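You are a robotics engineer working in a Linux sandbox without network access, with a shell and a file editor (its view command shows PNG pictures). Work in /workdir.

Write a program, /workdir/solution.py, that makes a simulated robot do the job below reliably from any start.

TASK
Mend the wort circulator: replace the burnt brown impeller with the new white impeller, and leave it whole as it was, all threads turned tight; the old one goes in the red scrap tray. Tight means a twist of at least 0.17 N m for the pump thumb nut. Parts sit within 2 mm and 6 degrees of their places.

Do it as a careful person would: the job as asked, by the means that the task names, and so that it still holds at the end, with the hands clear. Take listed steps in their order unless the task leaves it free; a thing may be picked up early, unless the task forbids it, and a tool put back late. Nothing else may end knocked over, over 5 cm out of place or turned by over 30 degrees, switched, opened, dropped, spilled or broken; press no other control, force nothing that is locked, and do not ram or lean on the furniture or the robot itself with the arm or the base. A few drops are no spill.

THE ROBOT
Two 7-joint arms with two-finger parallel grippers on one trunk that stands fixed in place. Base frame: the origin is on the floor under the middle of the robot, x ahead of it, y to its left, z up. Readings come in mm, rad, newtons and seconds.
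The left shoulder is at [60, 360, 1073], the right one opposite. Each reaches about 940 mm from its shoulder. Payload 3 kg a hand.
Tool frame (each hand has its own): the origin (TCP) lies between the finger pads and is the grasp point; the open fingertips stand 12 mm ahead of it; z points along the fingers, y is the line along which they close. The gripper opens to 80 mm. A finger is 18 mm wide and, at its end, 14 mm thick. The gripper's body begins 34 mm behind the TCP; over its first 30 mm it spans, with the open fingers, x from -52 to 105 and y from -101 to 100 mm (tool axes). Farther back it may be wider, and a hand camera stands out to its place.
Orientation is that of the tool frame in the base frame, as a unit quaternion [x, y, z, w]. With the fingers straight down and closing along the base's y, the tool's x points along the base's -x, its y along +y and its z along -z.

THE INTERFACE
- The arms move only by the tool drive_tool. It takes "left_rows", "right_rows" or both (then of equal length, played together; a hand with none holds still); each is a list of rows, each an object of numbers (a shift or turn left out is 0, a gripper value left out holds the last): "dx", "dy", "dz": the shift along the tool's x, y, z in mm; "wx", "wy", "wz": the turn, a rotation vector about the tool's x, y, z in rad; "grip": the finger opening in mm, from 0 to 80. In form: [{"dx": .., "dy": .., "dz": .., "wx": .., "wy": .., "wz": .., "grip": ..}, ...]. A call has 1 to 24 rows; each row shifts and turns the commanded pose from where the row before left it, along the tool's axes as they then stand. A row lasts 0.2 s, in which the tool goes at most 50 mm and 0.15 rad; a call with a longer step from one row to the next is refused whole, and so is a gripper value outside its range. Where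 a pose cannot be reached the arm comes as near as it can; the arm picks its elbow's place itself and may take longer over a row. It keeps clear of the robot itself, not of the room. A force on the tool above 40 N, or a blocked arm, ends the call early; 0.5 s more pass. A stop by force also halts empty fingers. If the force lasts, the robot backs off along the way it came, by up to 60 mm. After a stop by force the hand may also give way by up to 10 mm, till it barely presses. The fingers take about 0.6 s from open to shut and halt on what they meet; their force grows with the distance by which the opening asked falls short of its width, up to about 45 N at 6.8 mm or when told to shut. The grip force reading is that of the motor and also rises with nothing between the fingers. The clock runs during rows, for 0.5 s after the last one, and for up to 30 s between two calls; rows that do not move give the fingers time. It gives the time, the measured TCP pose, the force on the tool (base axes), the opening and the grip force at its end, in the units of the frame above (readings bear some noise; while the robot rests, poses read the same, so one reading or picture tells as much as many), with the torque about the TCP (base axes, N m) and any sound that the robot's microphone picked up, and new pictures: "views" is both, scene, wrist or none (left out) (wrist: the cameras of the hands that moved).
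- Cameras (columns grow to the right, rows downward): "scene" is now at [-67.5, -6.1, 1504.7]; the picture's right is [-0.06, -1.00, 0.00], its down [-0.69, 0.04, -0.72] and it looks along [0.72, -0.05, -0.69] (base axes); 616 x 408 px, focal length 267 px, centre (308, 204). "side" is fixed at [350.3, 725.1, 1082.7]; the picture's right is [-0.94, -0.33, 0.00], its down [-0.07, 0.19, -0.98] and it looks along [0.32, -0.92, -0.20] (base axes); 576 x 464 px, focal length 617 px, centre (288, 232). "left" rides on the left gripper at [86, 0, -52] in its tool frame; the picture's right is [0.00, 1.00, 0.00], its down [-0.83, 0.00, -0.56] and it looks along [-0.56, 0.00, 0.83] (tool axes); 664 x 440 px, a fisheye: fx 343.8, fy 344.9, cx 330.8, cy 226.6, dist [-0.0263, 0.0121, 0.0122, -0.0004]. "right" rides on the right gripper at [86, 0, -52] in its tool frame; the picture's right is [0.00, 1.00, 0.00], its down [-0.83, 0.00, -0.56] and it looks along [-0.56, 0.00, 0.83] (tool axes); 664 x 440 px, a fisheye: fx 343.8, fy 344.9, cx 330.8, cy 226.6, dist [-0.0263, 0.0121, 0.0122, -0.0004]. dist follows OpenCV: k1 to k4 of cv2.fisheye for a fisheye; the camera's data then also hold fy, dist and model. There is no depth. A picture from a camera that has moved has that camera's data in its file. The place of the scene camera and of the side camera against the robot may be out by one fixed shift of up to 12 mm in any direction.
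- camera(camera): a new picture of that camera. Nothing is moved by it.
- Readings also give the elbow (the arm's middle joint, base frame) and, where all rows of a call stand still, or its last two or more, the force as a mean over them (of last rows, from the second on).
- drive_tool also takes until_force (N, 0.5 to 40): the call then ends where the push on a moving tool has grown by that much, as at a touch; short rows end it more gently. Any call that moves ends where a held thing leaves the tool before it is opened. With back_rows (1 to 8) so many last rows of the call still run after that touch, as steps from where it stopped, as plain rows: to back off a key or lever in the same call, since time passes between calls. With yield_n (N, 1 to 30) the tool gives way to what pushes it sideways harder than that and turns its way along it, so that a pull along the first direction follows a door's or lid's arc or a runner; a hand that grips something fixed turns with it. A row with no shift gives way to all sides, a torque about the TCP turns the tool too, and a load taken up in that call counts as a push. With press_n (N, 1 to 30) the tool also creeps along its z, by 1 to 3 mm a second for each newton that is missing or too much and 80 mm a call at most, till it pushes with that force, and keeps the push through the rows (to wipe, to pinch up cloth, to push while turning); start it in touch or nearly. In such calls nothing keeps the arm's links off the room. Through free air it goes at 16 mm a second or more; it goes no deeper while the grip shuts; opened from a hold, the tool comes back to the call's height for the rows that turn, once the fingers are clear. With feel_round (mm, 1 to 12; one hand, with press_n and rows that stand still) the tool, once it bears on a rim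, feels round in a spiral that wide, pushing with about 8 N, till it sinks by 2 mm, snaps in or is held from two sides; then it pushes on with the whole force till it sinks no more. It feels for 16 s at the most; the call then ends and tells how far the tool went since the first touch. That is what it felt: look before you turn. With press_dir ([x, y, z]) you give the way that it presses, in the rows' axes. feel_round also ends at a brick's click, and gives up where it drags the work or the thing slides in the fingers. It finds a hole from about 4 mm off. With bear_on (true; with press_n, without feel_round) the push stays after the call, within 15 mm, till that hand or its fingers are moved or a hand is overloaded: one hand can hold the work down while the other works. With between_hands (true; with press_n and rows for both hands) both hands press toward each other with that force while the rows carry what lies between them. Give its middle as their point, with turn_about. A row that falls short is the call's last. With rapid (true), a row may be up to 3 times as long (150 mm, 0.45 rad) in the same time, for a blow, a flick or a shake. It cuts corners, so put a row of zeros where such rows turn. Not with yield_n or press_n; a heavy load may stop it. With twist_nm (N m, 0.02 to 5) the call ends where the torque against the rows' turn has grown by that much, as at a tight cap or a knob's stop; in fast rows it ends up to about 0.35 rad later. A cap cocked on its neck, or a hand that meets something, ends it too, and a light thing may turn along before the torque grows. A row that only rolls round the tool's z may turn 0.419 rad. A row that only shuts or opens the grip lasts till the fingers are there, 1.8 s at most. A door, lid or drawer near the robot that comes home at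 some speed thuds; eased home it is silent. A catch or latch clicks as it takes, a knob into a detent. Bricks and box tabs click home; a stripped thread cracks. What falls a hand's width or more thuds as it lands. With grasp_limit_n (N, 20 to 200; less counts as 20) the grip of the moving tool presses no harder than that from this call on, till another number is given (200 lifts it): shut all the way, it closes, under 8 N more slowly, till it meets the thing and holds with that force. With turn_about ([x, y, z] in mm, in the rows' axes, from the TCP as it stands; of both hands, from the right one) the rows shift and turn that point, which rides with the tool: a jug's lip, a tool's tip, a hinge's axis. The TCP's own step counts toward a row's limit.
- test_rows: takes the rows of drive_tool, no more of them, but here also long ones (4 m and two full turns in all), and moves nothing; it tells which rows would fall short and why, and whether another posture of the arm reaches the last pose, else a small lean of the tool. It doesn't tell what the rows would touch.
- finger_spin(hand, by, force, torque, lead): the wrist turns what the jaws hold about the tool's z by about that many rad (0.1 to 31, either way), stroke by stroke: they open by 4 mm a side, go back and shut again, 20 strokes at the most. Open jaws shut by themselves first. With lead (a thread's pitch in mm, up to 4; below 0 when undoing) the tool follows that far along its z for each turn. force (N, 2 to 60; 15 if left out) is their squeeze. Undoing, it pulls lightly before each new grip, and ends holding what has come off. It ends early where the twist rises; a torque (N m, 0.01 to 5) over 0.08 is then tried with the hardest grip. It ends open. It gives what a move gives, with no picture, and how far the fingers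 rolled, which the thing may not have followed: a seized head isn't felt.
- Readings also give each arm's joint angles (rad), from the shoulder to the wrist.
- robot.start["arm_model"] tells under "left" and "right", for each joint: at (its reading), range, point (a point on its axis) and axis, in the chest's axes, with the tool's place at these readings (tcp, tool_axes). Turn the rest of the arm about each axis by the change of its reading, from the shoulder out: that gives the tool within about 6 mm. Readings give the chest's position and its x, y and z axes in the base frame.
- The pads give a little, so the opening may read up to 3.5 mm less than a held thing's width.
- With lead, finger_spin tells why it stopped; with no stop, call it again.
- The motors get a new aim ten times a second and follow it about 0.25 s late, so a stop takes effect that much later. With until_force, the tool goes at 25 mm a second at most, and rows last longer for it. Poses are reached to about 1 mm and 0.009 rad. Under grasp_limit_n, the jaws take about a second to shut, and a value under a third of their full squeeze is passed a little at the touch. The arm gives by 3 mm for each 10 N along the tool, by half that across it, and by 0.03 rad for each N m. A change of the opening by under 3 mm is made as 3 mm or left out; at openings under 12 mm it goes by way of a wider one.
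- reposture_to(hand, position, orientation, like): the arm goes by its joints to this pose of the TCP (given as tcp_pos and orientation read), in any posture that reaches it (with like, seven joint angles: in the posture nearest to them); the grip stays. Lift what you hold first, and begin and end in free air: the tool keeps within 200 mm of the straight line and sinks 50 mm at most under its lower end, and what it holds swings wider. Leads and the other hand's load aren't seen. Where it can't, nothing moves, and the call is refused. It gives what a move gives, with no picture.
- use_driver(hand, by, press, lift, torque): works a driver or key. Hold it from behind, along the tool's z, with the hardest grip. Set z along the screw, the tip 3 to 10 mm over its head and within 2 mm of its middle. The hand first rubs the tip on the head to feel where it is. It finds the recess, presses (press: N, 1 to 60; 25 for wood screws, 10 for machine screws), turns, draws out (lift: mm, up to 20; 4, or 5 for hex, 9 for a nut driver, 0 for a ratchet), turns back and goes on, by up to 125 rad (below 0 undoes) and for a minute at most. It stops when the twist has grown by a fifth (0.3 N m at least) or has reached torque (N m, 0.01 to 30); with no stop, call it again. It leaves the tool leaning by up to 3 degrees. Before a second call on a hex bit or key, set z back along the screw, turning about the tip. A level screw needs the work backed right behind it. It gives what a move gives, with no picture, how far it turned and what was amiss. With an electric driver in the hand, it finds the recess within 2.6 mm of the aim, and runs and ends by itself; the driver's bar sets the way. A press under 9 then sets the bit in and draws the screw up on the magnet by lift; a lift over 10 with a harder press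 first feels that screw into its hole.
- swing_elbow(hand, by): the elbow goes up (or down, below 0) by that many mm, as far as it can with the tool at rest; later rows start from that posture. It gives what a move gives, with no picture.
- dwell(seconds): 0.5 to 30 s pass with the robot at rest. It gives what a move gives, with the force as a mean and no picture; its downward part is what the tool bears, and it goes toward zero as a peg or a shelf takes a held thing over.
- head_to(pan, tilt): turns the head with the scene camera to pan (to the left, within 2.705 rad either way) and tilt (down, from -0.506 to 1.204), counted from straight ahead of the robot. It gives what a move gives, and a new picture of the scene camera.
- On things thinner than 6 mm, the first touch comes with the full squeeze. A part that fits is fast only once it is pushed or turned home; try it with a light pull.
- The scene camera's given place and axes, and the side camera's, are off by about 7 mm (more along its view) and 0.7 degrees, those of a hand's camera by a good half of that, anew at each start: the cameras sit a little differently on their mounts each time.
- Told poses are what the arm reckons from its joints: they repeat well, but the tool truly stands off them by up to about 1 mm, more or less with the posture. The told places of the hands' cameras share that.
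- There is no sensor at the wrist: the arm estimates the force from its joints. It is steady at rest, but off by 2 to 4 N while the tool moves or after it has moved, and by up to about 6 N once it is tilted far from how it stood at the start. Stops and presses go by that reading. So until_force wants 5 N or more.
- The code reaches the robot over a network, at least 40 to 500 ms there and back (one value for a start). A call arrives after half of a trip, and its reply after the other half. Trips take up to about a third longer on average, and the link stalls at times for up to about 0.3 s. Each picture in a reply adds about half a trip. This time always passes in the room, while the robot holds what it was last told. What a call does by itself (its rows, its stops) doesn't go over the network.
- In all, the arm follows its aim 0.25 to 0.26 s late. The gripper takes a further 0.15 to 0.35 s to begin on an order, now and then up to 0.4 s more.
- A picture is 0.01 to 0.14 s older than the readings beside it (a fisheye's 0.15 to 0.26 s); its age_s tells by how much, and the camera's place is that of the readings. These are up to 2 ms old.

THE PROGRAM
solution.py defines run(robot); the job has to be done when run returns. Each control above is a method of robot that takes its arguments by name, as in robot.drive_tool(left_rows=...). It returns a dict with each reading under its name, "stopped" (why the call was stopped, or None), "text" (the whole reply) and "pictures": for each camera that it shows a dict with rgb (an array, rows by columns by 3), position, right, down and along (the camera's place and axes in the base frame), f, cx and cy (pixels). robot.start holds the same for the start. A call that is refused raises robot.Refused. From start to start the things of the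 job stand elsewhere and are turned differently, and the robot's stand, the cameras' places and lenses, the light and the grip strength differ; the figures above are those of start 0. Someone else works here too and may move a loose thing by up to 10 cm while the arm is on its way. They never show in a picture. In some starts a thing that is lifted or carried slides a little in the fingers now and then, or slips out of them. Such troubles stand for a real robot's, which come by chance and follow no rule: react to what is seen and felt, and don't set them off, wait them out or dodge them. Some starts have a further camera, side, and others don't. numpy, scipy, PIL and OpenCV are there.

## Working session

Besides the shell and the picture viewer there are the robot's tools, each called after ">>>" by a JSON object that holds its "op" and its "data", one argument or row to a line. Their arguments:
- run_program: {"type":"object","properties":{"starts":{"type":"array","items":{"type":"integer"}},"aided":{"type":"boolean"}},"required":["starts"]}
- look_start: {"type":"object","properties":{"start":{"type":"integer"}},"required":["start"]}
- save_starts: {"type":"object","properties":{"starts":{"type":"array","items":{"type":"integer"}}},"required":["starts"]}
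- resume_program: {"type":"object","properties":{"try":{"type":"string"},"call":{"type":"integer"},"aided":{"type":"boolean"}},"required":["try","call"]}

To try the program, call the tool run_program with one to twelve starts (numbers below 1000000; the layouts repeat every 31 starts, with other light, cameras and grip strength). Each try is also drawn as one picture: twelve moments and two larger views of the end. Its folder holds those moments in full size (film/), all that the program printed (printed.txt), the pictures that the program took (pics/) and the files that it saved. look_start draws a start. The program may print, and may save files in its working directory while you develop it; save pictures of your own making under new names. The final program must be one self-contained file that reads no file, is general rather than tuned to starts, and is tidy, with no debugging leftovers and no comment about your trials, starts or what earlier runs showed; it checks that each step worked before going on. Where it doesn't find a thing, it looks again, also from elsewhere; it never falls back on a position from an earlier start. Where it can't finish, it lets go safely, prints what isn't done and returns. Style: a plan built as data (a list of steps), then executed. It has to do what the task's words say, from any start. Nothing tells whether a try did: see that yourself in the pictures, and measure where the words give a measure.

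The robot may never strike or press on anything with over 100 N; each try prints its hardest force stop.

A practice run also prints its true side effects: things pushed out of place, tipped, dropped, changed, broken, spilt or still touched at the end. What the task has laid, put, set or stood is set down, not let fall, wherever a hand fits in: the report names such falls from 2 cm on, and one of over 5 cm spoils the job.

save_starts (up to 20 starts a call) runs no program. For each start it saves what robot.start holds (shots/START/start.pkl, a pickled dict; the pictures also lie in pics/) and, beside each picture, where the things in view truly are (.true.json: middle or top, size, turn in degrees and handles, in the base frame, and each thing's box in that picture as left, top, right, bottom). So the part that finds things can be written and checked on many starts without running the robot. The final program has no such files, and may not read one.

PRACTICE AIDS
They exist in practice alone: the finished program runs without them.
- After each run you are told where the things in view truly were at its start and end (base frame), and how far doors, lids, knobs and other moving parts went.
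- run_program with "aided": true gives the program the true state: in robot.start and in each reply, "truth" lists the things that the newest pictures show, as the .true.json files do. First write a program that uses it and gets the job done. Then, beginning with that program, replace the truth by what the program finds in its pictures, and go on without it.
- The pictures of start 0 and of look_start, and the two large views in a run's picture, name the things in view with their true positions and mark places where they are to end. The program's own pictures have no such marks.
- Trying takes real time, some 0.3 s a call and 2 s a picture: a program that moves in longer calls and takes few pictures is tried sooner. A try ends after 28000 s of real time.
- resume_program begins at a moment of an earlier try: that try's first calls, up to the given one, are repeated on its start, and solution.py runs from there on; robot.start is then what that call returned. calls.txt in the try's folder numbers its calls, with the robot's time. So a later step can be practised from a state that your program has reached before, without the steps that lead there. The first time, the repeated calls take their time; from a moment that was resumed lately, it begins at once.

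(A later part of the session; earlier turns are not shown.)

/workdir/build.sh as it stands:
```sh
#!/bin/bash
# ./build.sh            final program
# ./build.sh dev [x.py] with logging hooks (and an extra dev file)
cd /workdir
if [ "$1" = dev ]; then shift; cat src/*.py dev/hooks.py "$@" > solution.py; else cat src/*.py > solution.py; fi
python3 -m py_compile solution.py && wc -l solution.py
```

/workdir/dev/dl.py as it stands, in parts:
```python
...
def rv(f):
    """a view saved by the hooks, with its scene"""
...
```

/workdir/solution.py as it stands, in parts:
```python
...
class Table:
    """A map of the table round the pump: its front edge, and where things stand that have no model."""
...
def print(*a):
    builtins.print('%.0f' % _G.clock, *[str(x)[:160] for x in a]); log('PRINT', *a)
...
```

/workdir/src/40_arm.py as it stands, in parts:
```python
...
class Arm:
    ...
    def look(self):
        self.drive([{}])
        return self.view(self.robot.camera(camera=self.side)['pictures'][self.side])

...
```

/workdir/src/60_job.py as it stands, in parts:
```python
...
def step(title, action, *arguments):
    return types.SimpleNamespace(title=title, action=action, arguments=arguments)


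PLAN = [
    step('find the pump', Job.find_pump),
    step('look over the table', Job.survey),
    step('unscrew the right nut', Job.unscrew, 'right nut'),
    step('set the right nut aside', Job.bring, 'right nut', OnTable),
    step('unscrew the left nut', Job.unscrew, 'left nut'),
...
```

>>> {"op": "run_program", "data": {
  "starts": [100,101,102,103,104,105,106,107,108,109,110,111]
}}

```text
start 100: the program ran to its end; ended at 1056 s after 333 calls; force stops 0; side effects: none; picture: runs/030_start100/film.png
truly, at the start (base frame, mm): white impeller middle [592.0, 12.0, 773.0], turned -33.0 degrees; steel pump head middle [681.0, 0.0, 837.0], turned -90.0 degrees; pump thumb nut middle [695.0, 52.0, 825.0], turned -90.0 degrees; pump thumb nut middle [695.0, -52.0, 825.0], turned -90.0 degrees; red scrap tray top [696.0, 214.0, 749.0], turned -118.0 degrees; red scrap tray middle [696.0, 214.0, 760.0], turned -118.0 degrees
truly, at the end (base frame, mm): white impeller middle [695.0, 0.0, 809.0], turned -36.0 degrees; steel pump head middle [682.0, 0.0, 837.0], turned -90.0 degrees; pump thumb nut middle [695.0, 52.0, 825.0], turned 37.0 degrees; pump thumb nut middle [695.0, -52.0, 825.0], turned 50.0 degrees; burnt brown impeller middle [686.0, 199.0, 777.0], turned -74.0 degrees; red scrap tray top [696.0, 214.0, 749.0], turned -118.0 degrees
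Done: the new impeller is in, the pump is whole and tight, and the old impeller is in the tray.

start 101: the program ran to its end; ended at 1130 s after 392 calls; force stops 0; side effects: none; picture: runs/030_start101/film.png
truly, at the start (base frame, mm): white impeller middle [764.0, -323.0, 773.0], turned -120.0 degrees; steel pump head middle [731.0, 0.0, 837.0], turned -90.0 degrees; pump thumb nut middle [745.0, 52.0, 825.0], turned -90.0 degrees; pump thumb nut middle [745.0, -52.0, 825.0], turned -90.0 degrees; red scrap tray top [744.0, 245.0, 749.0], turned -76.0 degrees; red scrap tray middle [744.0, 245.0, 760.0], turned -76.0 degrees
truly, at the end (base frame, mm): white impeller middle [745.0, 0.0, 809.0], turned -89.0 degrees; steel pump head middle [731.0, 0.0, 837.0], turned -90.0 degrees; pump thumb nut middle [745.0, 52.0, 825.0], turned 29.0 degrees; pump thumb nut middle [745.0, -52.0, 825.0], turned 47.0 degrees; burnt brown impeller middle [742.0, 246.0, 777.0], turned -75.0 degrees; red scrap tray top [744.0, 245.0, 749.0], turned -76.0 degrees
Done: the new impeller is in, the pump is whole and tight, and the old impeller is in the tray.

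start 102: the program ran to its end; ended at 1021 s after 353 calls; force stops 0; side effects: none; picture: runs/030_start102/film.png
truly, at the start (base frame, mm): white impeller middle [579.0, -50.0, 773.0], turned -157.0 degrees; steel pump head middle [681.0, 0.0, 837.0], turned -90.0 degrees; pump thumb nut middle [695.0, 52.0, 825.0], turned -90.0 degrees; pump thumb nut middle [695.0, -52.0, 825.0], turned -90.0 degrees; red scrap tray top [726.0, 163.0, 749.0], turned 168.0 degrees; leaflet middle [862.0, -242.0, 878.0], turned -91.0 degrees; red scrap tray middle [726.0, 163.0, 760.0], turned 168.0 degrees
truly, at the end (base frame, mm): white impeller middle [695.0, -1.0, 809.0], turned -158.0 degrees; steel pump head middle [682.0, -1.0, 837.0], turned -90.0 degrees; pump thumb nut middle [695.0, 52.0, 825.0], turned 64.0 degrees; pump thumb nut middle [695.0, -52.0, 825.0], turned 32.0 degrees; burnt brown impeller middle [706.0, 152.0, 777.0], turned -90.0 degrees; red scrap tray top [726.0, 163.0, 749.0], turned 168.0 degrees
set the right nut aside: the right nut slipped out of the fingers
Done: the new impeller is in, the pump is whole and tight, and the old impeller is in the tray.

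start 103: the program ran to its end; ended at 1177 s after 347 calls; force stops 0; side effects: none; picture: runs/030_start103/film.png
truly, at the start (base frame, mm): white impeller middle [656.0, -315.0, 773.0], turned 62.0 degrees; steel pump head middle [731.0, -100.0, 837.0], turned -90.0 degrees; pump thumb nut middle [745.0, -48.0, 825.0], turned -90.0 degrees; pump thumb nut middle [745.0, -152.0, 825.0], turned -90.0 degrees; red scrap tray top [814.0, 107.0, 749.0], turned -82.0 degrees; red scrap tray middle [814.0, 107.0, 760.0], turned -82.0 degrees; clamp carton middle [940.0, 200.0, 760.0], turned -96.0 degrees; washer carton middle [955.0, 115.0, 756.0], turned -82.0 degrees; leaflet middle [919.0, -324.0, 878.0], turned -91.0 degrees
truly, at the end (base frame, mm): white impeller middle [745.0, -100.0, 809.0], turned 78.0 degrees; steel pump head middle [732.0, -101.0, 837.0], turned -90.0 degrees; pump thumb nut middle [745.0, -48.0, 825.0], turned -5.0 degrees; pump thumb nut middle [745.0, -152.0, 825.0], turned 64.0 degrees; burnt brown impeller middle [786.0, 102.0, 777.0], turned -76.0 degrees; red scrap tray top [814.0, 107.0, 749.0], turned -82.0 degrees
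Done: the new impeller is in, the pump is whole and tight, and the old impeller is in the tray.

start 104: the program ran to its end; ended at 1054 s after 317 calls; force stops 0; side effects: none; picture: runs/030_start104/film.png
truly, at the start (base frame, mm): white impeller middle [621.0, -233.0, 773.0], turned -154.0 degrees; steel pump head middle [681.0, -100.0, 837.0], turned -90.0 degrees; pump thumb nut middle [695.0, -48.0, 825.0], turned -90.0 degrees; pump thumb nut middle [695.0, -152.0, 825.0], turned -90.0 degrees; red scrap tray top [627.0, 91.0, 749.0], turned -65.0 degrees; red scrap tray middle [627.0, 91.0, 760.0], turned -65.0 degrees; leaflet middle [878.0, -317.0, 878.0], turned -91.0 degrees; clamp carton middle [890.0, 200.0, 760.0], turned -96.0 degrees; washer carton middle [905.0, 115.0, 756.0], turned -82.0 degrees
truly, at the end (base frame, mm): white impeller middle [695.0, -101.0, 809.0], turned -154.0 degrees; steel pump head middle [681.0, -100.0, 837.0], turned -90.0 degrees; pump thumb nut middle [695.0, -48.0, 825.0], turned 54.0 degrees; pump thumb nut middle [695.0, -152.0, 825.0], turned 30.0 degrees; burnt brown impeller middle [625.0, 92.0, 777.0], turned -80.0 degrees; red scrap tray top [627.0, 91.0, 749.0], turned -65.0 degrees
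Done: the new impeller is in, the pump is whole and tight, and the old impeller is in the tray.

start 105: the program ran to its end; ended at 239 s after 67 calls; force stops 0; side effects: none; picture: runs/030_start105/film.png
truly, at the start (base frame, mm): white impeller middle [704.0, -321.0, 773.0], turned -152.0 degrees; steel pump head middle [731.0, 0.0, 837.0], turned -90.0 degrees; pump thumb nut middle [745.0, 52.0, 825.0], turned -90.0 degrees; pump thumb nut middle [745.0, -52.0, 825.0], turned -90.0 degrees; red scrap tray top [657.0, 260.0, 749.0], turned -96.0 degrees; red scrap tray middle [657.0, 260.0, 760.0], turned -96.0 degrees
truly, at the end (base frame, mm): white impeller middle [704.0, -321.0, 773.0], turned -152.0 degrees; steel pump head middle [731.0, 0.0, 837.0], turned -90.0 degrees; pump thumb nut middle [745.0, 52.0, 825.0], turned -90.0 degrees; pump thumb nut middle [706.0, -165.0, 753.0], turned -9.0 degrees; red scrap tray top [657.0, 260.0, 749.0], turned -96.0 degrees
set the right nut aside: there is no place within reach for the right nut
set the right nut aside: there is no place within reach for the right nut
set the right nut aside: there is no place within reach for the right nut
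set the right nut aside: there is no place within reach for the right nut
set the right nut aside: there is no place within reach for the right nut
set the right nut aside: there is no place within reach for the right nut
set the right nut aside: there is no place within reach for the right nut
set the right nut aside: there is no place within reach for the right nut
Stopped: there is no place within reach for the right nut. Not done: set the right nut aside; unscrew the left nut; set the left nut aside; set the head aside; put the old impeller in the tray; fit the new impeller; put the head back; put the right nut on its stud; put the left nut on its stud; tighten the right nut; tighten the left nut; see that the pump is whole; see that the old impeller is in the tray; take the hands away

start 106: the program ran to its end; ended at 1079 s after 389 calls; force stops 0; side effects: none; picture: runs/030_start106/film.png
truly, at the start (base frame, mm): white impeller middle [768.0, -247.0, 773.0], turned 116.0 degrees; steel pump head middle [731.0, 0.0, 837.0], turned -90.0 degrees; pump thumb nut middle [745.0, 52.0, 825.0], turned -90.0 degrees; pump thumb nut middle [745.0, -52.0, 825.0], turned -90.0 degrees; red scrap tray top [827.0, 157.0, 749.0], turned -87.0 degrees
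truly, at the end (base frame, mm): white impeller middle [745.0, 0.0, 809.0], turned 132.0 degrees; steel pump head middle [732.0, 0.0, 837.0], turned -90.0 degrees; pump thumb nut middle [745.0, 52.0, 825.0], turned 18.0 degrees; pump thumb nut middle [745.0, -52.0, 825.0], turned 22.0 degrees; burnt brown impeller middle [825.0, 159.0, 777.0], turned -83.0 degrees; red scrap tray top [827.0, 157.0, 749.0], turned -87.0 degrees
Done: the new impeller is in, the pump is whole and tight, and the old impeller is in the tray.

start 107: the program ran to its end; ended at 1035 s after 320 calls; force stops 0; side effects: none; picture: runs/030_start107/film.png
truly, at the start (base frame, mm): white impeller middle [719.0, -413.0, 773.0], turned 19.0 degrees; steel pump head middle [681.0, -100.0, 837.0], turned -90.0 degrees; pump thumb nut middle [695.0, -48.0, 825.0], turned -90.0 degrees; pump thumb nut middle [695.0, -152.0, 825.0], turned -90.0 degrees; red scrap tray top [632.0, 68.0, 749.0], turned -63.0 degrees; red scrap tray middle [632.0, 68.0, 760.0], turned -63.0 degrees; clamp carton middle [890.0, 200.0, 760.0], turned -96.0 degrees; washer carton middle [905.0, 115.0, 756.0], turned -82.0 degrees
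truly, at the end (base frame, mm): white impeller middle [695.0, -101.0, 809.0], turned 35.0 degrees; steel pump head middle [681.0, -100.0, 837.0], turned -90.0 degrees; pump thumb nut middle [695.0, -48.0, 825.0], turned 39.0 degrees; pump thumb nut middle [695.0, -152.0, 825.0], turned 37.0 degrees; burnt brown impeller middle [633.0, 70.0, 777.0], turned -81.0 degrees; red scrap tray top [632.0, 68.0, 749.0], turned -63.0 degrees
Done: the new impeller is in, the pump is whole and tight, and the old impeller is in the tray.

start 108: the program ran to its end; ended at 1049 s after 313 calls; force stops 0; side effects: none; picture: runs/030_start108/film.png
truly, at the start (base frame, mm): white impeller middle [352.0, -530.0, 773.0], turned 13.0 degrees; steel pump head middle [517.0, -446.0, 837.0], turned -135.0 degrees; pump thumb nut middle [564.0, -419.0, 825.0], turned -135.0 degrees; pump thumb nut middle [490.0, -493.0, 825.0], turned -135.0 degrees; red scrap tray top [699.0, -355.0, 749.0], turned -148.0 degrees; leaflet middle [517.0, -754.0, 878.0], turned -133.0 degrees
truly, at the end (base frame, mm): white impeller middle [527.0, -456.0, 809.0], turned 28.0 degrees; steel pump head middle [518.0, -446.0, 837.0], turned -135.0 degrees; pump thumb nut middle [564.0, -419.0, 825.0], turned -5.0 degrees; pump thumb nut middle [490.0, -493.0, 825.0], turned 4.0 degrees; burnt brown impeller middle [699.0, -355.0, 777.0], turned -119.0 degrees; red scrap tray top [699.0, -355.0, 749.0], turned -148.0 degrees
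Done: the new impeller is in, the pump is whole and tight, and the old impeller is in the tray.

start 109: the program ran to its end; ended at 1134 s after 310 calls; force stops 0; side effects: none; picture: runs/030_start109/film.png
truly, at the start (base frame, mm): white impeller middle [344.0, -514.0, 773.0], turned -102.0 degrees; steel pump head middle [552.0, -411.0, 837.0], turned -135.0 degrees; pump thumb nut middle [599.0, -384.0, 825.0], turned -135.0 degrees; pump thumb nut middle [525.0, -457.0, 825.0], turned -135.0 degrees; red scrap tray top [761.0, -257.0, 749.0], turned -153.0 degrees
truly, at the end (base frame, mm): white impeller middle [562.0, -420.0, 809.0], turned -85.0 degrees; steel pump head middle [552.0, -411.0, 837.0], turned -135.0 degrees; pump thumb nut middle [599.0, -384.0, 825.0], turned 7.0 degrees; pump thumb nut middle [525.0, -457.0, 825.0], turned -7.0 degrees; burnt brown impeller middle [761.0, -255.0, 777.0], turned -119.0 degrees; red scrap tray top [761.0, -257.0, 749.0], turned -153.0 degrees
Done: the new impeller is in, the pump is whole and tight, and the old impeller is in the tray.

start 110: the program ran to its end; ended at 1077 s after 333 calls; force stops 0; side effects: none; picture: runs/030_start110/film.png
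truly, at the start (base frame, mm): white impeller middle [689.0, -185.0, 773.0], turned 12.0 degrees; steel pump head middle [731.0, 0.0, 837.0], turned -90.0 degrees; pump thumb nut middle [745.0, 52.0, 825.0], turned -90.0 degrees; pump thumb nut middle [745.0, -52.0, 825.0], turned -90.0 degrees; red scrap tray top [702.0, 191.0, 749.0], turned -94.0 degrees; red scrap tray middle [702.0, 191.0, 760.0], turned -94.0 degrees
truly, at the end (base frame, mm): white impeller middle [745.0, -1.0, 809.0], turned 28.0 degrees; steel pump head middle [731.0, -1.0, 837.0], turned -90.0 degrees; pump thumb nut middle [745.0, 52.0, 825.0], turned -1.0 degrees; pump thumb nut middle [745.0, -52.0, 825.0], turned 125.0 degrees; burnt brown impeller middle [700.0, 190.0, 777.0], turned -74.0 degrees; red scrap tray top [702.0, 191.0, 749.0], turned -94.0 degrees
Done: the new impeller is in, the pump is whole and tight, and the old impeller is in the tray.

start 111: the program ran to its end; ended at 1192 s after 467 calls; force stops 0; side effects: none; picture: runs/030_start111/film.png
truly, at the start (base frame, mm): white impeller middle [771.0, -153.0, 773.0], turned -59.0 degrees; steel pump head middle [731.0, 0.0, 837.0], turned -90.0 degrees; pump thumb nut middle [745.0, 52.0, 825.0], turned -90.0 degrees; pump thumb nut middle [745.0, -52.0, 825.0], turned -90.0 degrees; red scrap tray top [722.0, 221.0, 749.0], turned -84.0 degrees; red scrap tray middle [722.0, 221.0, 760.0], turned -84.0 degrees; leaflet middle [952.0, -218.0, 878.0], turned -89.0 degrees; clamp carton middle [940.0, 300.0, 760.0], turned -96.0 degrees; washer carton middle [955.0, 215.0, 756.0], turned -82.0 degrees
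truly, at the end (base frame, mm): white impeller middle [745.0, 0.0, 809.0], turned 155.0 degrees; steel pump head middle [731.0, 0.0, 837.0], turned -91.0 degrees; pump thumb nut middle [745.0, 52.0, 825.0], turned 60.0 degrees; pump thumb nut middle [745.0, -52.0, 825.0], turned 27.0 degrees; burnt brown impeller middle [696.0, 200.0, 777.0], turned -74.0 degrees; red scrap tray top [723.0, 221.0, 749.0], turned -84.0 degrees
set the head aside: the head slipped out of the fingers
fit the new impeller: the new impeller slipped out of the fingers
Done: the new impeller is in, the pump is whole and tight, and the old impeller is in the tray.
```

```bash
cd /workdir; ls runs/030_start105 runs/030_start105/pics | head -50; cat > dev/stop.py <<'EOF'

del PLAN[2:]
PLAN.append(step('one more look', lambda job: job.arm.look()))
EOF
./build.sh dev dev/stop.py
```

```text
runs/030_start105:
calls.txt
film
film.png
pics
printed.txt
solution.py

runs/030_start105/pics:
000_left.json
000_left.png
000_right.json
000_right.png
000_scene.json
000_scene.png
000_side.json
000_side.png
004_right.json
004_right.png
008_right.json
008_right.png
012_right.json
012_right.png
015_right.json
015_right.png
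019_right.json
019_right.png
022_right.json
022_right.png
026_right.json
026_right.png
030_right.json
030_right.png
035_right.json
035_right.png
077_right.json
077_right.png
1790 solution.py
```

>>> {"op": "run_program", "data": {
  "starts": [105],
  "aided": true
}}

```text
start 105: the program ran to its end; ended at 51 s after 27 calls; force stops 0; side effects: none; picture: runs/031_start105/film.png
truly, at the start (base frame, mm): white impeller middle [704.0, -321.0, 773.0], turned -152.0 degrees; steel pump head middle [731.0, 0.0, 837.0], turned -90.0 degrees; pump thumb nut middle [745.0, 52.0, 825.0], turned -90.0 degrees; pump thumb nut middle [745.0, -52.0, 825.0], turned -90.0 degrees; red scrap tray top [657.0, 260.0, 749.0], turned -96.0 degrees; red scrap tray middle [657.0, 260.0, 760.0], turned -96.0 degrees
truly, at the end (base frame, mm): white impeller middle [704.0, -321.0, 773.0], turned -152.0 degrees; steel pump head middle [731.0, 0.0, 837.0], turned -90.0 degrees; pump thumb nut middle [745.0, 52.0, 825.0], turned -90.0 degrees; pump thumb nut middle [745.0, -52.0, 825.0], turned -90.0 degrees; red scrap tray top [657.0, 260.0, 749.0], turned -96.0 degrees; red scrap tray middle [657.0, 260.0, 760.0], turned -96.0 degrees; leaflet middle [962.0, -224.0, 878.0], turned -90.0 degrees; washer carton middle [955.0, 215.0, 756.0], turned -82.0 degrees; cleaning powder tub middle [1030.0, 145.0, 782.0], turned -90.0 degrees; clamp carton middle [940.0, 300.0, 760.0], turned -96.0 degrees; seal pot middle [1040.0, 230.0, 767.0], turned -90.0 degrees
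51 Done: the new impeller is in, the pump is whole and tight, and the old impeller is in the tray.
```

```bash
cd /workdir && cp dev/sol_030.py solution.py && cat > dev/t27.py <<'EOF'
# table maps: t27.py RUNGLOB
exec(open('/workdir/dev/dl.py').read())
ims=[]
for d in sorted(glob.glob('runs/'+sys.argv[1])):
    sc=rv(d+'/v010.pkl').scene; t=sc.table
    im=np.dstack([(t.to_edge>0)*120,(t.to_clutter>0)*200,(t.to_clutter>25)*200]).astype(np.uint8)
    print(d,len(t.spots),'front',Table.XS[(t.to_edge[:,0]>0).argmax()])
    ims.append(cv2.resize(im[::-1,::-1],(664,440),interpolation=cv2.INTER_NEAREST))
    if len(sys.argv)>2: ims+=[np.clip(rv(d+'/v%03d.pkl'%n).rgb,0,255).astype(np.uint8) for n in (2,3,4)]
cv2.imwrite('dev/a.png',np.vstack([np.hstack(ims[i:i+2]) for i in range(0,len(ims),2)])[...,::-1])
EOF
python3 dev/t27.py '031_start105' v; grep -v "  #" runs/031_start105/log.txt | cut -c1-150
```

```text
runs/031_start105 530 front -172.0
   0.0  view v000 right [ 615.4 -302.5 1125.9] y-0 l0 r-0.0
   0.0  view v001 left [ 554.9  280.4 1096.2] y-0 l0 r-0.0
   0.0 ===  find the pump
   2.8 ===  look over the table
   4.9  view v002 right [-130.7 -219.9  300.5] y0 l0 r0.0
   7.8  view v003 right [-130.5   40.   300.7] y0 l0 r0.0
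  10.0  view v004 right [-50.6  -0.  215.9] y0 l0 r0.0
  12.8  view v005 right [-20.6   0.1 171. ] y0 l-20 r-0.1
  15.9  view v006 right [-20.8  -0.1 175.9] y-25 l0 r-0.1
  19.2  view v007 right [-37.7   0.2 175.8] y-55 l0 r11.8
  25.0  view v008 right [-20.4  -9.8 175.7] y55 l0 r-11.8
  29.1  view v009 right [-25.2 -10.1 175.9] y110 l-0 r-0.2
  29.1 calibrated right [745.   -0.2 744.7] 0.10 [ 83.4  -0.1 -52.6]
  29.1   seek tray True [66 66 66] [-87.6 262.   -0.1] yaw84.1 tilt0.3 | err [-0.   1.7 -0.3] true yaw -96.0 tilt 0 13.9s
  29.1   seek new impeller True [67 26 23] [ -42.1 -320.9   -0.1] yaw-0.1 tilt0.1 | err [-0.5 -0.1 -0.4] true yaw -152.0 tilt 0 4.1s
  29.1 ===  one more look
  50.7  view v010 right [-25.2  -9.9 175.9] y110 l-0 r-0.2
  50.7 PRINT Done: the new impeller is in, the pump is whole and tight, and the old impeller is in the tray.
```

View /workdir/dev/a.png

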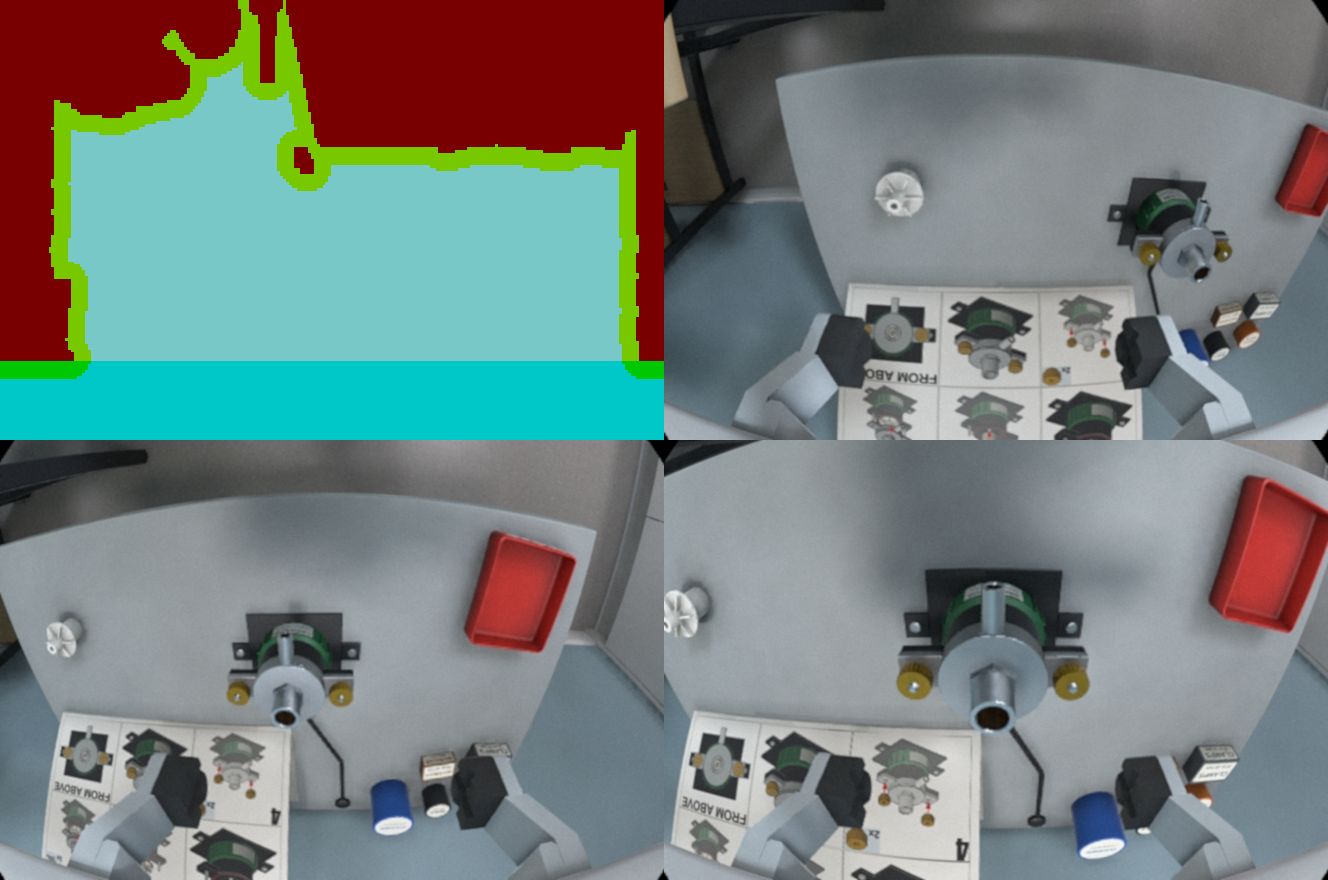

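```bash
cd /workdir && cat src/50_scene.py
```

```text
# ---------------------------------------------------------------- what stands where

# The likeness at which a thing is believed at once, and those that do where no better fit turns up.
SURE, LIKELY, FAINT = 0.45, 0.39, 0.32


class Scene:
    """What is believed about the pump, the table and the loose things."""

    def __init__(self):
        self.things = all_things()
        self.pump = self.table = None

    def solids(self, *apart_from):
        return [(PUMP, self.pump)] + [(thing.shape, thing.pose) for thing in self.things.values()
                                      if thing.pose is not None and thing not in apart_from]

    def set_pump(self, pose):
        """Places the pump as it is first found: whole, with the old impeller inside."""
        self.pump = pose
        for name in ('right nut', 'left nut', 'head', 'old impeller'):
            self.things[name].pose = pose @ self.things[name].seat

    def over_pump(self, pose):
        return flat_gap(pose, self.pump) < 75 and pose[2, 3] > self.pump[2, 3] + 30

    @staticmethod
    def distance(points, solids):
        return np.min([shape.distance(moved(inverse(pose), points)) for shape, pose in solids], axis=0)

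    def room(self, shape, pose, solids):
        """The least distance from a shape to these solids."""
        theirs = np.vstack([moved(place, other.points) for other, place in solids])
        return min(self.distance(moved(pose, shape.points), solids).min(), self.distance(theirs, [(shape, pose)]).min())

    def height(self, shape, pose):
        return moved(pose, shape.points)[:, 2].min() - self.pump[2, 3]

    def clutter_room(self, shape, pose):
        return self.table.clearance(moved(pose, shape.points)).min() if self.table else math.inf

    def crowding(self, thing, pose, grip, opening):
        """A cost for how near the hand comes to other things when it holds the thing at this pose.

        It is endless if the open hand would touch anything there, or on its way in or out.
        """
        hand, tool, solids = hand_shape(round(opening), whole=True), pose @ grip, self.solids(thing)
        height = self.height(hand, tool)
        if height < 1.2:
            return math.inf
        room, clutter = self.room(hand, tool, solids), self.clutter_room(hand, tool)
        way_out = [backed(tool, by) for by in (12, 25, HOVER)] + [raised(backed(tool, HOVER), 30)]
        if (room < 2 or clutter < -12
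                or any(self.room(hand, at, solids) < 2 for at in way_out + [raised(tool, 15), raised(tool, 35)])
                or any(self.room(hand, at, [(thing.shape, pose)]) < 1 for at in way_out)):
            return math.inf
        return 4 * max(2.5 - height, 0) + 3 * max(12 - room, 0) + 3 * max(15 - clutter, 0)

    def passable(self, arm, poses, floor):
        """Whether the hand and its load keep clear at all these poses, and above a floor."""
        solids = self.solids(arm.load)
        riders = [(hand_shape(round(arm.reading('opening')), whole=True), np.eye(4))]
        riders += [(arm.load.shape, arm.hold)] if arm.load else []
        return all(self.height(shape, pose @ hold) > floor and self.room(shape, pose @ hold, solids) > 6
                   and self.clutter_room(shape, pose @ hold) > 8 for pose in poses for shape, hold in riders)

    def route(self, arm, target):
        """The lowest way up, across and down to the target that keeps clear."""
        start = arm.aim
        floor = 62 if flat_gap(start, target) > 25 else 0
        for z in np.arange(min(start[2, 3], target[2, 3]), max(self.pump[2, 3] + 340, target[2, 3] + 1), 12):
            up, across = (raised(pose, max(z - pose[2, 3], 0)) for pose in (start, target))
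            if self.passable(arm, arm.way(up, across, 10, 0.08), floor):
                break
        return up, across, target

    def confirm(self, thing, views, least=SURE):
        """Fits the thing where it is believed to be, in the posture that suits best. Tells whether it is there."""
        others = self.solids(thing)
        score, pose = settle_on(views, thing, thing.pose, others)
        rivals = []
        if thing.seat is not None:
            rivals.append(settle_on(views, thing, pose, others, loose=4))
            if thing.dropped:
                rivals += self.fits_on_seat(thing, views)
            if thing.dropped or not self.over_pump(thing.pose):
                rivals += self.fits_on_table(thing, views, thing.place(), 0, thing.lies)
        return self.accept(thing, [(score, pose)] + [(rival - 0.05, pose) for rival, pose in rivals], least)

    def accept(self, thing, fits, least=SURE):
        """Takes the best of these fits for the thing's pose, if it is good enough, and tells whether it was."""
        good = [(score, pose) for score, pose in fits if score > least and self.could_rest(thing, pose)]
        if good:
            thing.pose = max(good, key=lambda fit: fit[0])[1]
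        return bool(good)

    def could_rest(self, thing, pose):
        """Whether the thing would lie on something at this pose, and neither in nor on its like."""
        points = moved(pose, thing.shape.points)
        gaps = [(self.distance(points, [solid]).min(), solid[0] is thing.shape) for solid in self.solids(thing)]
        height = self.height(thing.shape, pose)
        sunk = height < -2.5 or any(away < (-2 if alike else -5) for away, alike in gaps)
        borne = height < 5 or any(away < 5 for away, alike in gaps if not alike)
        return self.near_seat(thing, pose) or (borne and not sunk)

    def near_seat(self, thing, pose):
        if thing.seat is None:
            return False
        x, y, z = (inverse(self.pump @ thing.seat) @ pose)[:3, 3]
        return math.hypot(x, y) < 4 and -3 < z < thing.entry + 3

    def tiles(self, near, radius, level, possible):
        """Search tiles round a point at a level above the table, each with those of its spots that are possible."""
        steps = TILE * np.arange(-math.ceil(radius / TILE), math.ceil(radius / TILE) + 1)
        middles = [np.array([near[0] + x, near[1] + y, self.pump[2, 3] + level])
                   for x, y in itertools.product(steps, steps) if math.hypot(x, y) < radius + TILE / 2]
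        tiles = [(middle, TILE_SHIFTS[possible(middle + TILE_SHIFTS)]) for middle in middles]
        return [(middle, shifts) for middle, shifts in tiles if len(shifts)]

    def fits_on_table(self, thing, views, near, radius, lies):
        table, others = self.table, self.solids(thing)
        mapped_as_clutter = 100 if thing.pose is None else 0

        def free(spots):
            return ((table.look_up(table.to_clutter, spots) > -8 - mapped_as_clutter)
                    & (table.look_up(table.to_edge, spots) > 0) & (self.distance(spots + thing.middle, others) > 2))

        tiles = self.tiles(near, radius, 0, free)
        return [fit for lie in lies for fit in search(views, thing, thing.rests(lie), tiles, others)]

    def fits_on_seat(self, thing, views):
        return [settle_on(views, thing, raised(self.pump @ thing.seat, z), self.solids(thing), loose=4)
                for z in range(0, thing.entry + 3, 4)]

    def fits_askew(self, thing, views, near):
        """Fits of a thing that lies on another or leans against it. The first picture gives the hints."""
        others, size = self.solids(thing), thing.shape.high[0]

        def propped(spots):
            away = self.distance(spots, others)
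            return (away > 1) & (away < size + 5) & (self.table.look_up(self.table.to_clutter, spots) > -8)

        tiles = [tile for level in (size, DECK + 5, DECK + 25) for tile in self.tiles(near, 70, level, propped)]
        hints = sorted(search(views[:1], thing, thing.askew(), tiles, others, loose=10), key=lambda fit: -fit[0])
        return [settle_on(views, thing, pose, others, loose=4) for _, pose in hints[:10]]

    def seek(self, thing, views, near, radius):
        """Searches round a point for the thing, and tells whether it was found."""
        def rounds():
            yield self.fits_on_table(thing, views, near, radius, thing.lies[:1])
            yield self.fits_on_table(thing, views, near, radius, thing.lies[1:])
            if thing.pose is not None and thing.seat is not None and radius < 200:
                yield self.fits_on_seat(thing, views) + self.fits_askew(thing, views, near)

        fits = []
        for more in rounds():
            fits += more
            if self.accept(thing, fits):
                return True
        return self.accept(thing, fits, LIKELY if thing.tint == 'plain' else FAINT)

    def review(self, view, *apart_from):
        """Follows things on the table that the picture shows to have been moved."""
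        for thing in self.things.values():
            if thing.pose is None or thing in apart_from or self.over_pump(thing.pose):
                continue
            others = self.solids(thing)
            in_sight = view.shows(moved(thing.pose, thing.core), others).mean() > 0.6
            if in_sight and settle_on([view], thing, thing.pose, others)[0] < FAINT:
                self.accept(thing, self.fits_on_table(thing, [view], thing.place(), 110, [thing.nearest_lie()]))

    def pump_as_seen(self, view):
        """The pump's pose by this one picture, which shares the arm's small errors at this spot."""
        return refine([view], PUMP, self.pump, self.pump, (1, 1, 0.5, 0.001, 0.001, 0.003), self.solids()[1:],
                      reaches=(2, 1.5, 1, 1))

    def height_on_seat(self, thing, view):
        """How far above its seat the thing is seen to sit, or endless if it is not seen there."""
        seat, others = self.pump_as_seen(view) @ thing.seat, self.solids(thing)
        fits = [refine([view], thing.shape, raised(seat, z), seat, (0.15, 0.15, 2, 0.002, 0.002, 0.005), others,
                       reaches=(3, 2, 1.5, 1, 1)) for z in (0, 2, 4, 6)]
        score, pose = max(((likeness([view], thing, pose, others), pose) for pose in fits), key=lambda fit: fit[0])
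        if score < LIKELY:
            return math.inf
        thing.pose = pose
        return pose[2, 3] - seat[2, 3]

    def fit_load(self, arm, view):
        """Finds how the thing sits in the fingers, where it may have slid or turned."""
        thing, others = arm.load, self.solids(arm.load)
        slides = [np.eye(4)] + [shift(z=4), shift(z=8), *(turn(y=angle) for angle in (-0.4, -0.2, 0.2, 0.4))]
        slides += [turn(z=angle) for angle in (-0.4, -0.2, 0.2, 0.4) if thing.period]
        fits = []
        for slide in slides:
            pose = refine([view], thing.shape, view.tool @ slide @ arm.hold, view.tool,
                          (2, 0.7, 2, 0.01, 0.06, 0.1 if thing.period else 0.01), others, (6, 4, 3, 2, 1.5, 1, 1))
            fits.append((view.agreement(thing.shape, pose, others)[0] - 0.03 * bool(fits), pose))
        score, pose = max(fits, key=lambda fit: fit[0])
        if score > FAINT:
            thing.pose, arm.hold = pose, inverse(view.tool) @ pose


# ---------------------------------------------------------------- where things are to go

YAWS = np.radians(np.arange(0, 360, 15))


def postures(thing, lie, sways, yaw):
    """Ways to set the thing on a plane so that it comes to lie so, and how many degrees off balance each is.

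    Those of a round thing have its y axis level.
    """
    tilt, side = lie
    sides, axes = ([side], np.eye(3)[:2]) if thing.period else ([0, 180] if tilt % 180 else [0], np.eye(3)[1:2])
    tips = [np.zeros(3)] + [sign * sway * axis for sway in sways for sign in (1, -1) for axis in axes]
    rests = [(thing.resting(turn(*np.radians(tip)) @ lying(tilt, side)), np.linalg.norm(tip))
             for tip in tips for side in sides]
    return (np.array([turn(z=yaw + more) @ rest for rest, _ in rests for more in YAWS]),
            np.repeat([sway for _, sway in rests], len(YAWS)))


def combine(spots, spot_costs, rests, rest_costs=0.0):
    poses = np.array([shift(*spot) for spot in spots]).reshape(-1, 1, 4, 4) @ rests
    costs = np.asarray(spot_costs)[:, None] + rest_costs + np.zeros(len(rests))
    return poses.reshape(-1, 4, 4), costs.ravel()


class Goal:
    """Where a thing is to go. It offers poses for it, each with a cost, and tells whether a pose meets it.

    point: about where it is. lead: from how high the thing is let down to it. slack: how far above
    its pose the thing may come to rest. landmarks: the loose things by which it is found.
    """

    lead, slack, landmarks, tight_fit = 65.0, 3.0, (), False

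    def __init__(self, scene, thing, arms):
        self.scene, self.thing, self.arms = scene, thing, arms


class OnPump(Goal):
    """In its own place on the pump. A nut counts as there once it sits on the start of its thread."""

    tight_fit = True

    def __init__(self, scene, thing, arms):
        super().__init__(scene, thing, arms)
        self.seat = scene.pump @ thing.seat
        self.point, self.lead = self.seat[:3, 3], thing.entry + 8
        self.slack = THREAD_LENGTH if thing.shape is NUT else 0.0

    def offers(self):
        yaws = [0.0] if self.thing.period else YAWS
        return combine([self.point], [0.0], np.array([turn(z=yaw_of(self.seat) + yaw) for yaw in yaws]))

    def met(self, pose):
        turned = self.thing.period and abs(wrapped(yaw_of(pose) - yaw_of(self.seat))) > 0.07
        return (flat_gap(pose, self.seat) < 2 and -3 < pose[2, 3] - self.point[2] < self.slack + 1.8
                and tilt_of(pose) < 0.09 and not turned and not self.thing.dropped)


class InTray(Goal):
    """Set down on the floor of the tray, standing or lying as it comes."""

    def __init__(self, scene, thing, arms):
        super().__init__(scene, thing, arms)
        self.tray = scene.things['tray']
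        self.point, self.landmarks = self.tray.place(), [self.tray]

    def offers(self):
        lie = self.thing.nearest_lie()
        reach = 1.0 if lie == UPRIGHT else 0.5
        spots = np.array([(x * reach, y * reach, TRAY_FLOOR) for x in (-18, 0, 18) for y in (-28, -14, 0, 14, 28)])
        return combine(moved(self.tray.pose, spots), 0.7 * np.hypot(*spots[:, :2].T),
                       postures(self.thing, lie, (), yaw_of(self.scene.pump))[0])

    def met(self, pose):
        x, y, _ = np.abs(moved(inverse(self.tray.pose) @ pose, self.thing.middle))
        low = self.scene.height(self.thing.shape, pose) < TRAY_FLOOR + 5
        return x < 26 and y < 36 and low and not self.thing.dropped


class OnTable(Goal):
    """At a free spot on the table, from where an arm can take it on to a point, or else to its seat."""

    def __init__(self, scene, thing, arms, point=None, lie=UPRIGHT):
        super().__init__(scene, thing, arms)
        self.point, self.lie = moved(scene.pump, thing.seat[:3, 3]) if point is None else point, lie
        self.sways = thing.sways if thing.off_balance(lie) > 20 else ()

    def charts(self):
        """Maps of how far it is to other things, to the table's edge and to clutter."""
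        table, solids = self.scene.table, self.scene.solids(self.thing)
        room = np.min([self.scene.distance(table.cells.reshape(-1, 3) + (0, 0, z), solids) for z in (3, 33, 60)], 0)
        return np.dstack([room.reshape(table.to_edge.shape), table.to_edge, table.to_clutter])

    def margins(self, charts, spots, rest):
        """The least of each map under the thing, if it rested so at each of these spots."""
        footprint = 4 * np.unique(np.rint(moved(rest, self.thing.shape.points) * (1, 1, 0) / 4), axis=0)
        return self.scene.table.look_up(charts, spots[:, None] + footprint).min(1)

    def offers(self):
        spots = self.scene.table.spots
        tools = np.array([shift(*spot) @ pointing_down(0) for spot in spots + (0, 0, 30)])
        onward = [arm for arm in self.arms if arm.spare_reach(shift(*self.point) @ pointing_down(0)) > -5]
        spare = np.max([arm.spare_reach(tools) for arm in onward[:1] or self.arms], axis=0)
        spots, spare = spots[spare > 20], spare[spare > 20]
        (rests, sways), charts = postures(self.thing, self.lie, self.sways, yaw_of(self.scene.pump)), self.charts()
        spot_costs, rest_costs = 0.25 * np.linalg.norm((spots - self.point)[:, :2], axis=1), 3.0 * sways
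        if self.lie != UPRIGHT:
            # To be righted from there, it should lie well within reach and with its top toward the robot.
            spot_costs += 0.5 * np.maximum(130 - spare, 0)
            rest_costs += 25 * (1 + rests[:, :2, 2] @ self.scene.pump[:2, 0])
        poses, costs = combine(spots, spot_costs, rests, rest_costs)
        margins = np.stack([self.margins(charts, spots, rest) for rest in rests], axis=1).reshape(-1, 3)
        costs += (0.6 * np.maximum((65, 110, 75) - margins, 0) + 2 * np.maximum(32 - margins, 0)).sum(1)
        poses, costs = poses[margins.min(1) > 12], costs[margins.min(1) > 12]
        return np.concatenate([poses, raised(poses, 5)]), np.concatenate([costs, costs + 80])

    def met(self, pose):
        low = self.scene.height(self.thing.shape, pose) < 7
        return low and self.margins(self.charts(), np.zeros((1, 3)), pose).min() > 6


# ---------------------------------------------------------------- choosing grips

# Where on the pads a thing may be held, as x and z in the tool's axes, and what that costs.
PAD_SPOTS = [(x, z, 3 * abs(x) + cost) for x in (0, -5.5, 5.5) for z, cost in ((4.5, 0), (8.5, 15), (0, 15))]
# How much wider than the thing the fingers may come to it, and what that costs.
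OPENINGS = (FINGER_ROOM, 0), (7.0, 70)
PITCHES = np.radians(np.arange(-180, 180, 6))


@functools.lru_cache(None)
def grips(thing):
    """Ways to hold the thing, the best first: a cost, the tool's pose in the thing's axes, and the width."""
    found = [(40 * rank + 10 * abs(pitch) + cost, hold @ pointing_down(0, pitch) @ shift(-x, 0, -z), width)
             for rank, group in enumerate(thing.holds) for hold, width in group
             for pitch in PITCHES for x, z, cost in PAD_SPOTS]
    return sorted(found, key=lambda grip: grip[0])


def stances(thing):
    """The poses that the thing may be thought to have: a round one may be turned any way about its axis."""
    if thing.period:
        return thing.pose[None]
    level = math.atan2(thing.pose[2, 1], thing.pose[2, 0])
    spins = YAWS if abs(thing.pose[2, 2]) > 0.98 else (level, level + math.pi)
    return np.array([thing.pose @ turn(z=spin) for spin in spins])


def fits_hand(thing, grip, width):
    """Whether nothing but the pads touches the thing, with the fingers shut or open."""
    points = moved(inverse(grip), thing.shape.points)
    hands = (hand_shape(round(width + more), whole=True) for more in (3, FINGER_ROOM))
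    return all(min(hand.distance(points).min(), thing.shape.distance(moved(grip, hand.points)).min()) > 0.4
               for hand in hands)


def above_table(scene, tools):
    return (tools[:, 2, :3] @ HAND_CORNERS.T).min(1) + tools[:, 2, 3] > scene.pump[2, 3] + 1.2


def tool_costs(scene, arm, tools):
    """How awkward these tool poses are. It is better to have the camera on the robot's side."""
    costs, clear = np.full(len(tools), np.inf), above_table(scene, tools)
    costs[clear] = arm.strain(tools[clear]) + 6 * (1 + tools[clear, :2, 0] @ scene.pump[:2, 0])
    return costs


def best_pose(scene, arm, thing, grip, opening, poses, costs, limit=math.inf):
    """The cheapest of these poses of the thing at which the arm can hold it so, with its cost."""
    costs = costs + tool_costs(scene, arm, poses @ grip)
    best, refused = None, np.zeros((0, 3, 3))
    for index in np.argsort(costs)[:300]:
        if costs[index] >= limit:
            break
        tool = poses[index] @ grip
        if (np.abs(refused - tool[:3, :3]).max((1, 2)) < 0.1).sum() > 2:
            continue
        cost = costs[index] + scene.crowding(thing, poses[index], grip, opening)
        if cost >= limit:
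            continue
        if arm.can_reach(tool):
            limit, best = cost, poses[index]
        else:
            refused = np.append(refused, [tool[:3, :3]], axis=0)
    return (math.inf if best is None else limit), best


def plan_pick(scene, arms, thing, goal):
    """The arm, the thing's pose, the grip, its width and the opening that serve best here and at the goal.

    arms lists each arm with the cost of using it.
    """
    (poses, costs), now = goal.offers(), stances(thing)
    _, sorts = np.unique(poses[:, 2].round(2), axis=0, return_index=True)
    options = []
    for cost, grip, width in grips(thing) if len(poses) else ():
        there = poses[sorts] @ grip
        leans = np.arccos(np.clip(-there[:, 2, 2], -1, 1))[above_table(scene, there)]
        if len(leans) and leans.min() < MOST_LEAN:
            for arm, extra in arms:
                least = tool_costs(scene, arm, now @ grip).min(), costs.min() + lean_cost(leans.min())
                options += [(cost + extra + more, *least, arm, grip, width, width + room) for room, more in OPENINGS]
    best, limit = None, math.inf
    for cost, least_here, least_there, arm, grip, width, opening in sorted(options, key=lambda one: sum(one[:3])):
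        if cost + least_here + least_there >= limit:
            break
        if not fits_hand(thing, grip, width):
            continue
        here, stance = best_pose(scene, arm, thing, grip, opening, now, 0.0, limit - cost - least_there)
        if stance is not None:
            there, pose = best_pose(scene, arm, thing, grip, width + FINGER_ROOM, poses, costs, limit - cost - here)
            if pose is not None:
                limit, best = cost + here + there, (arm, stance, grip, width, opening)
    return best
```

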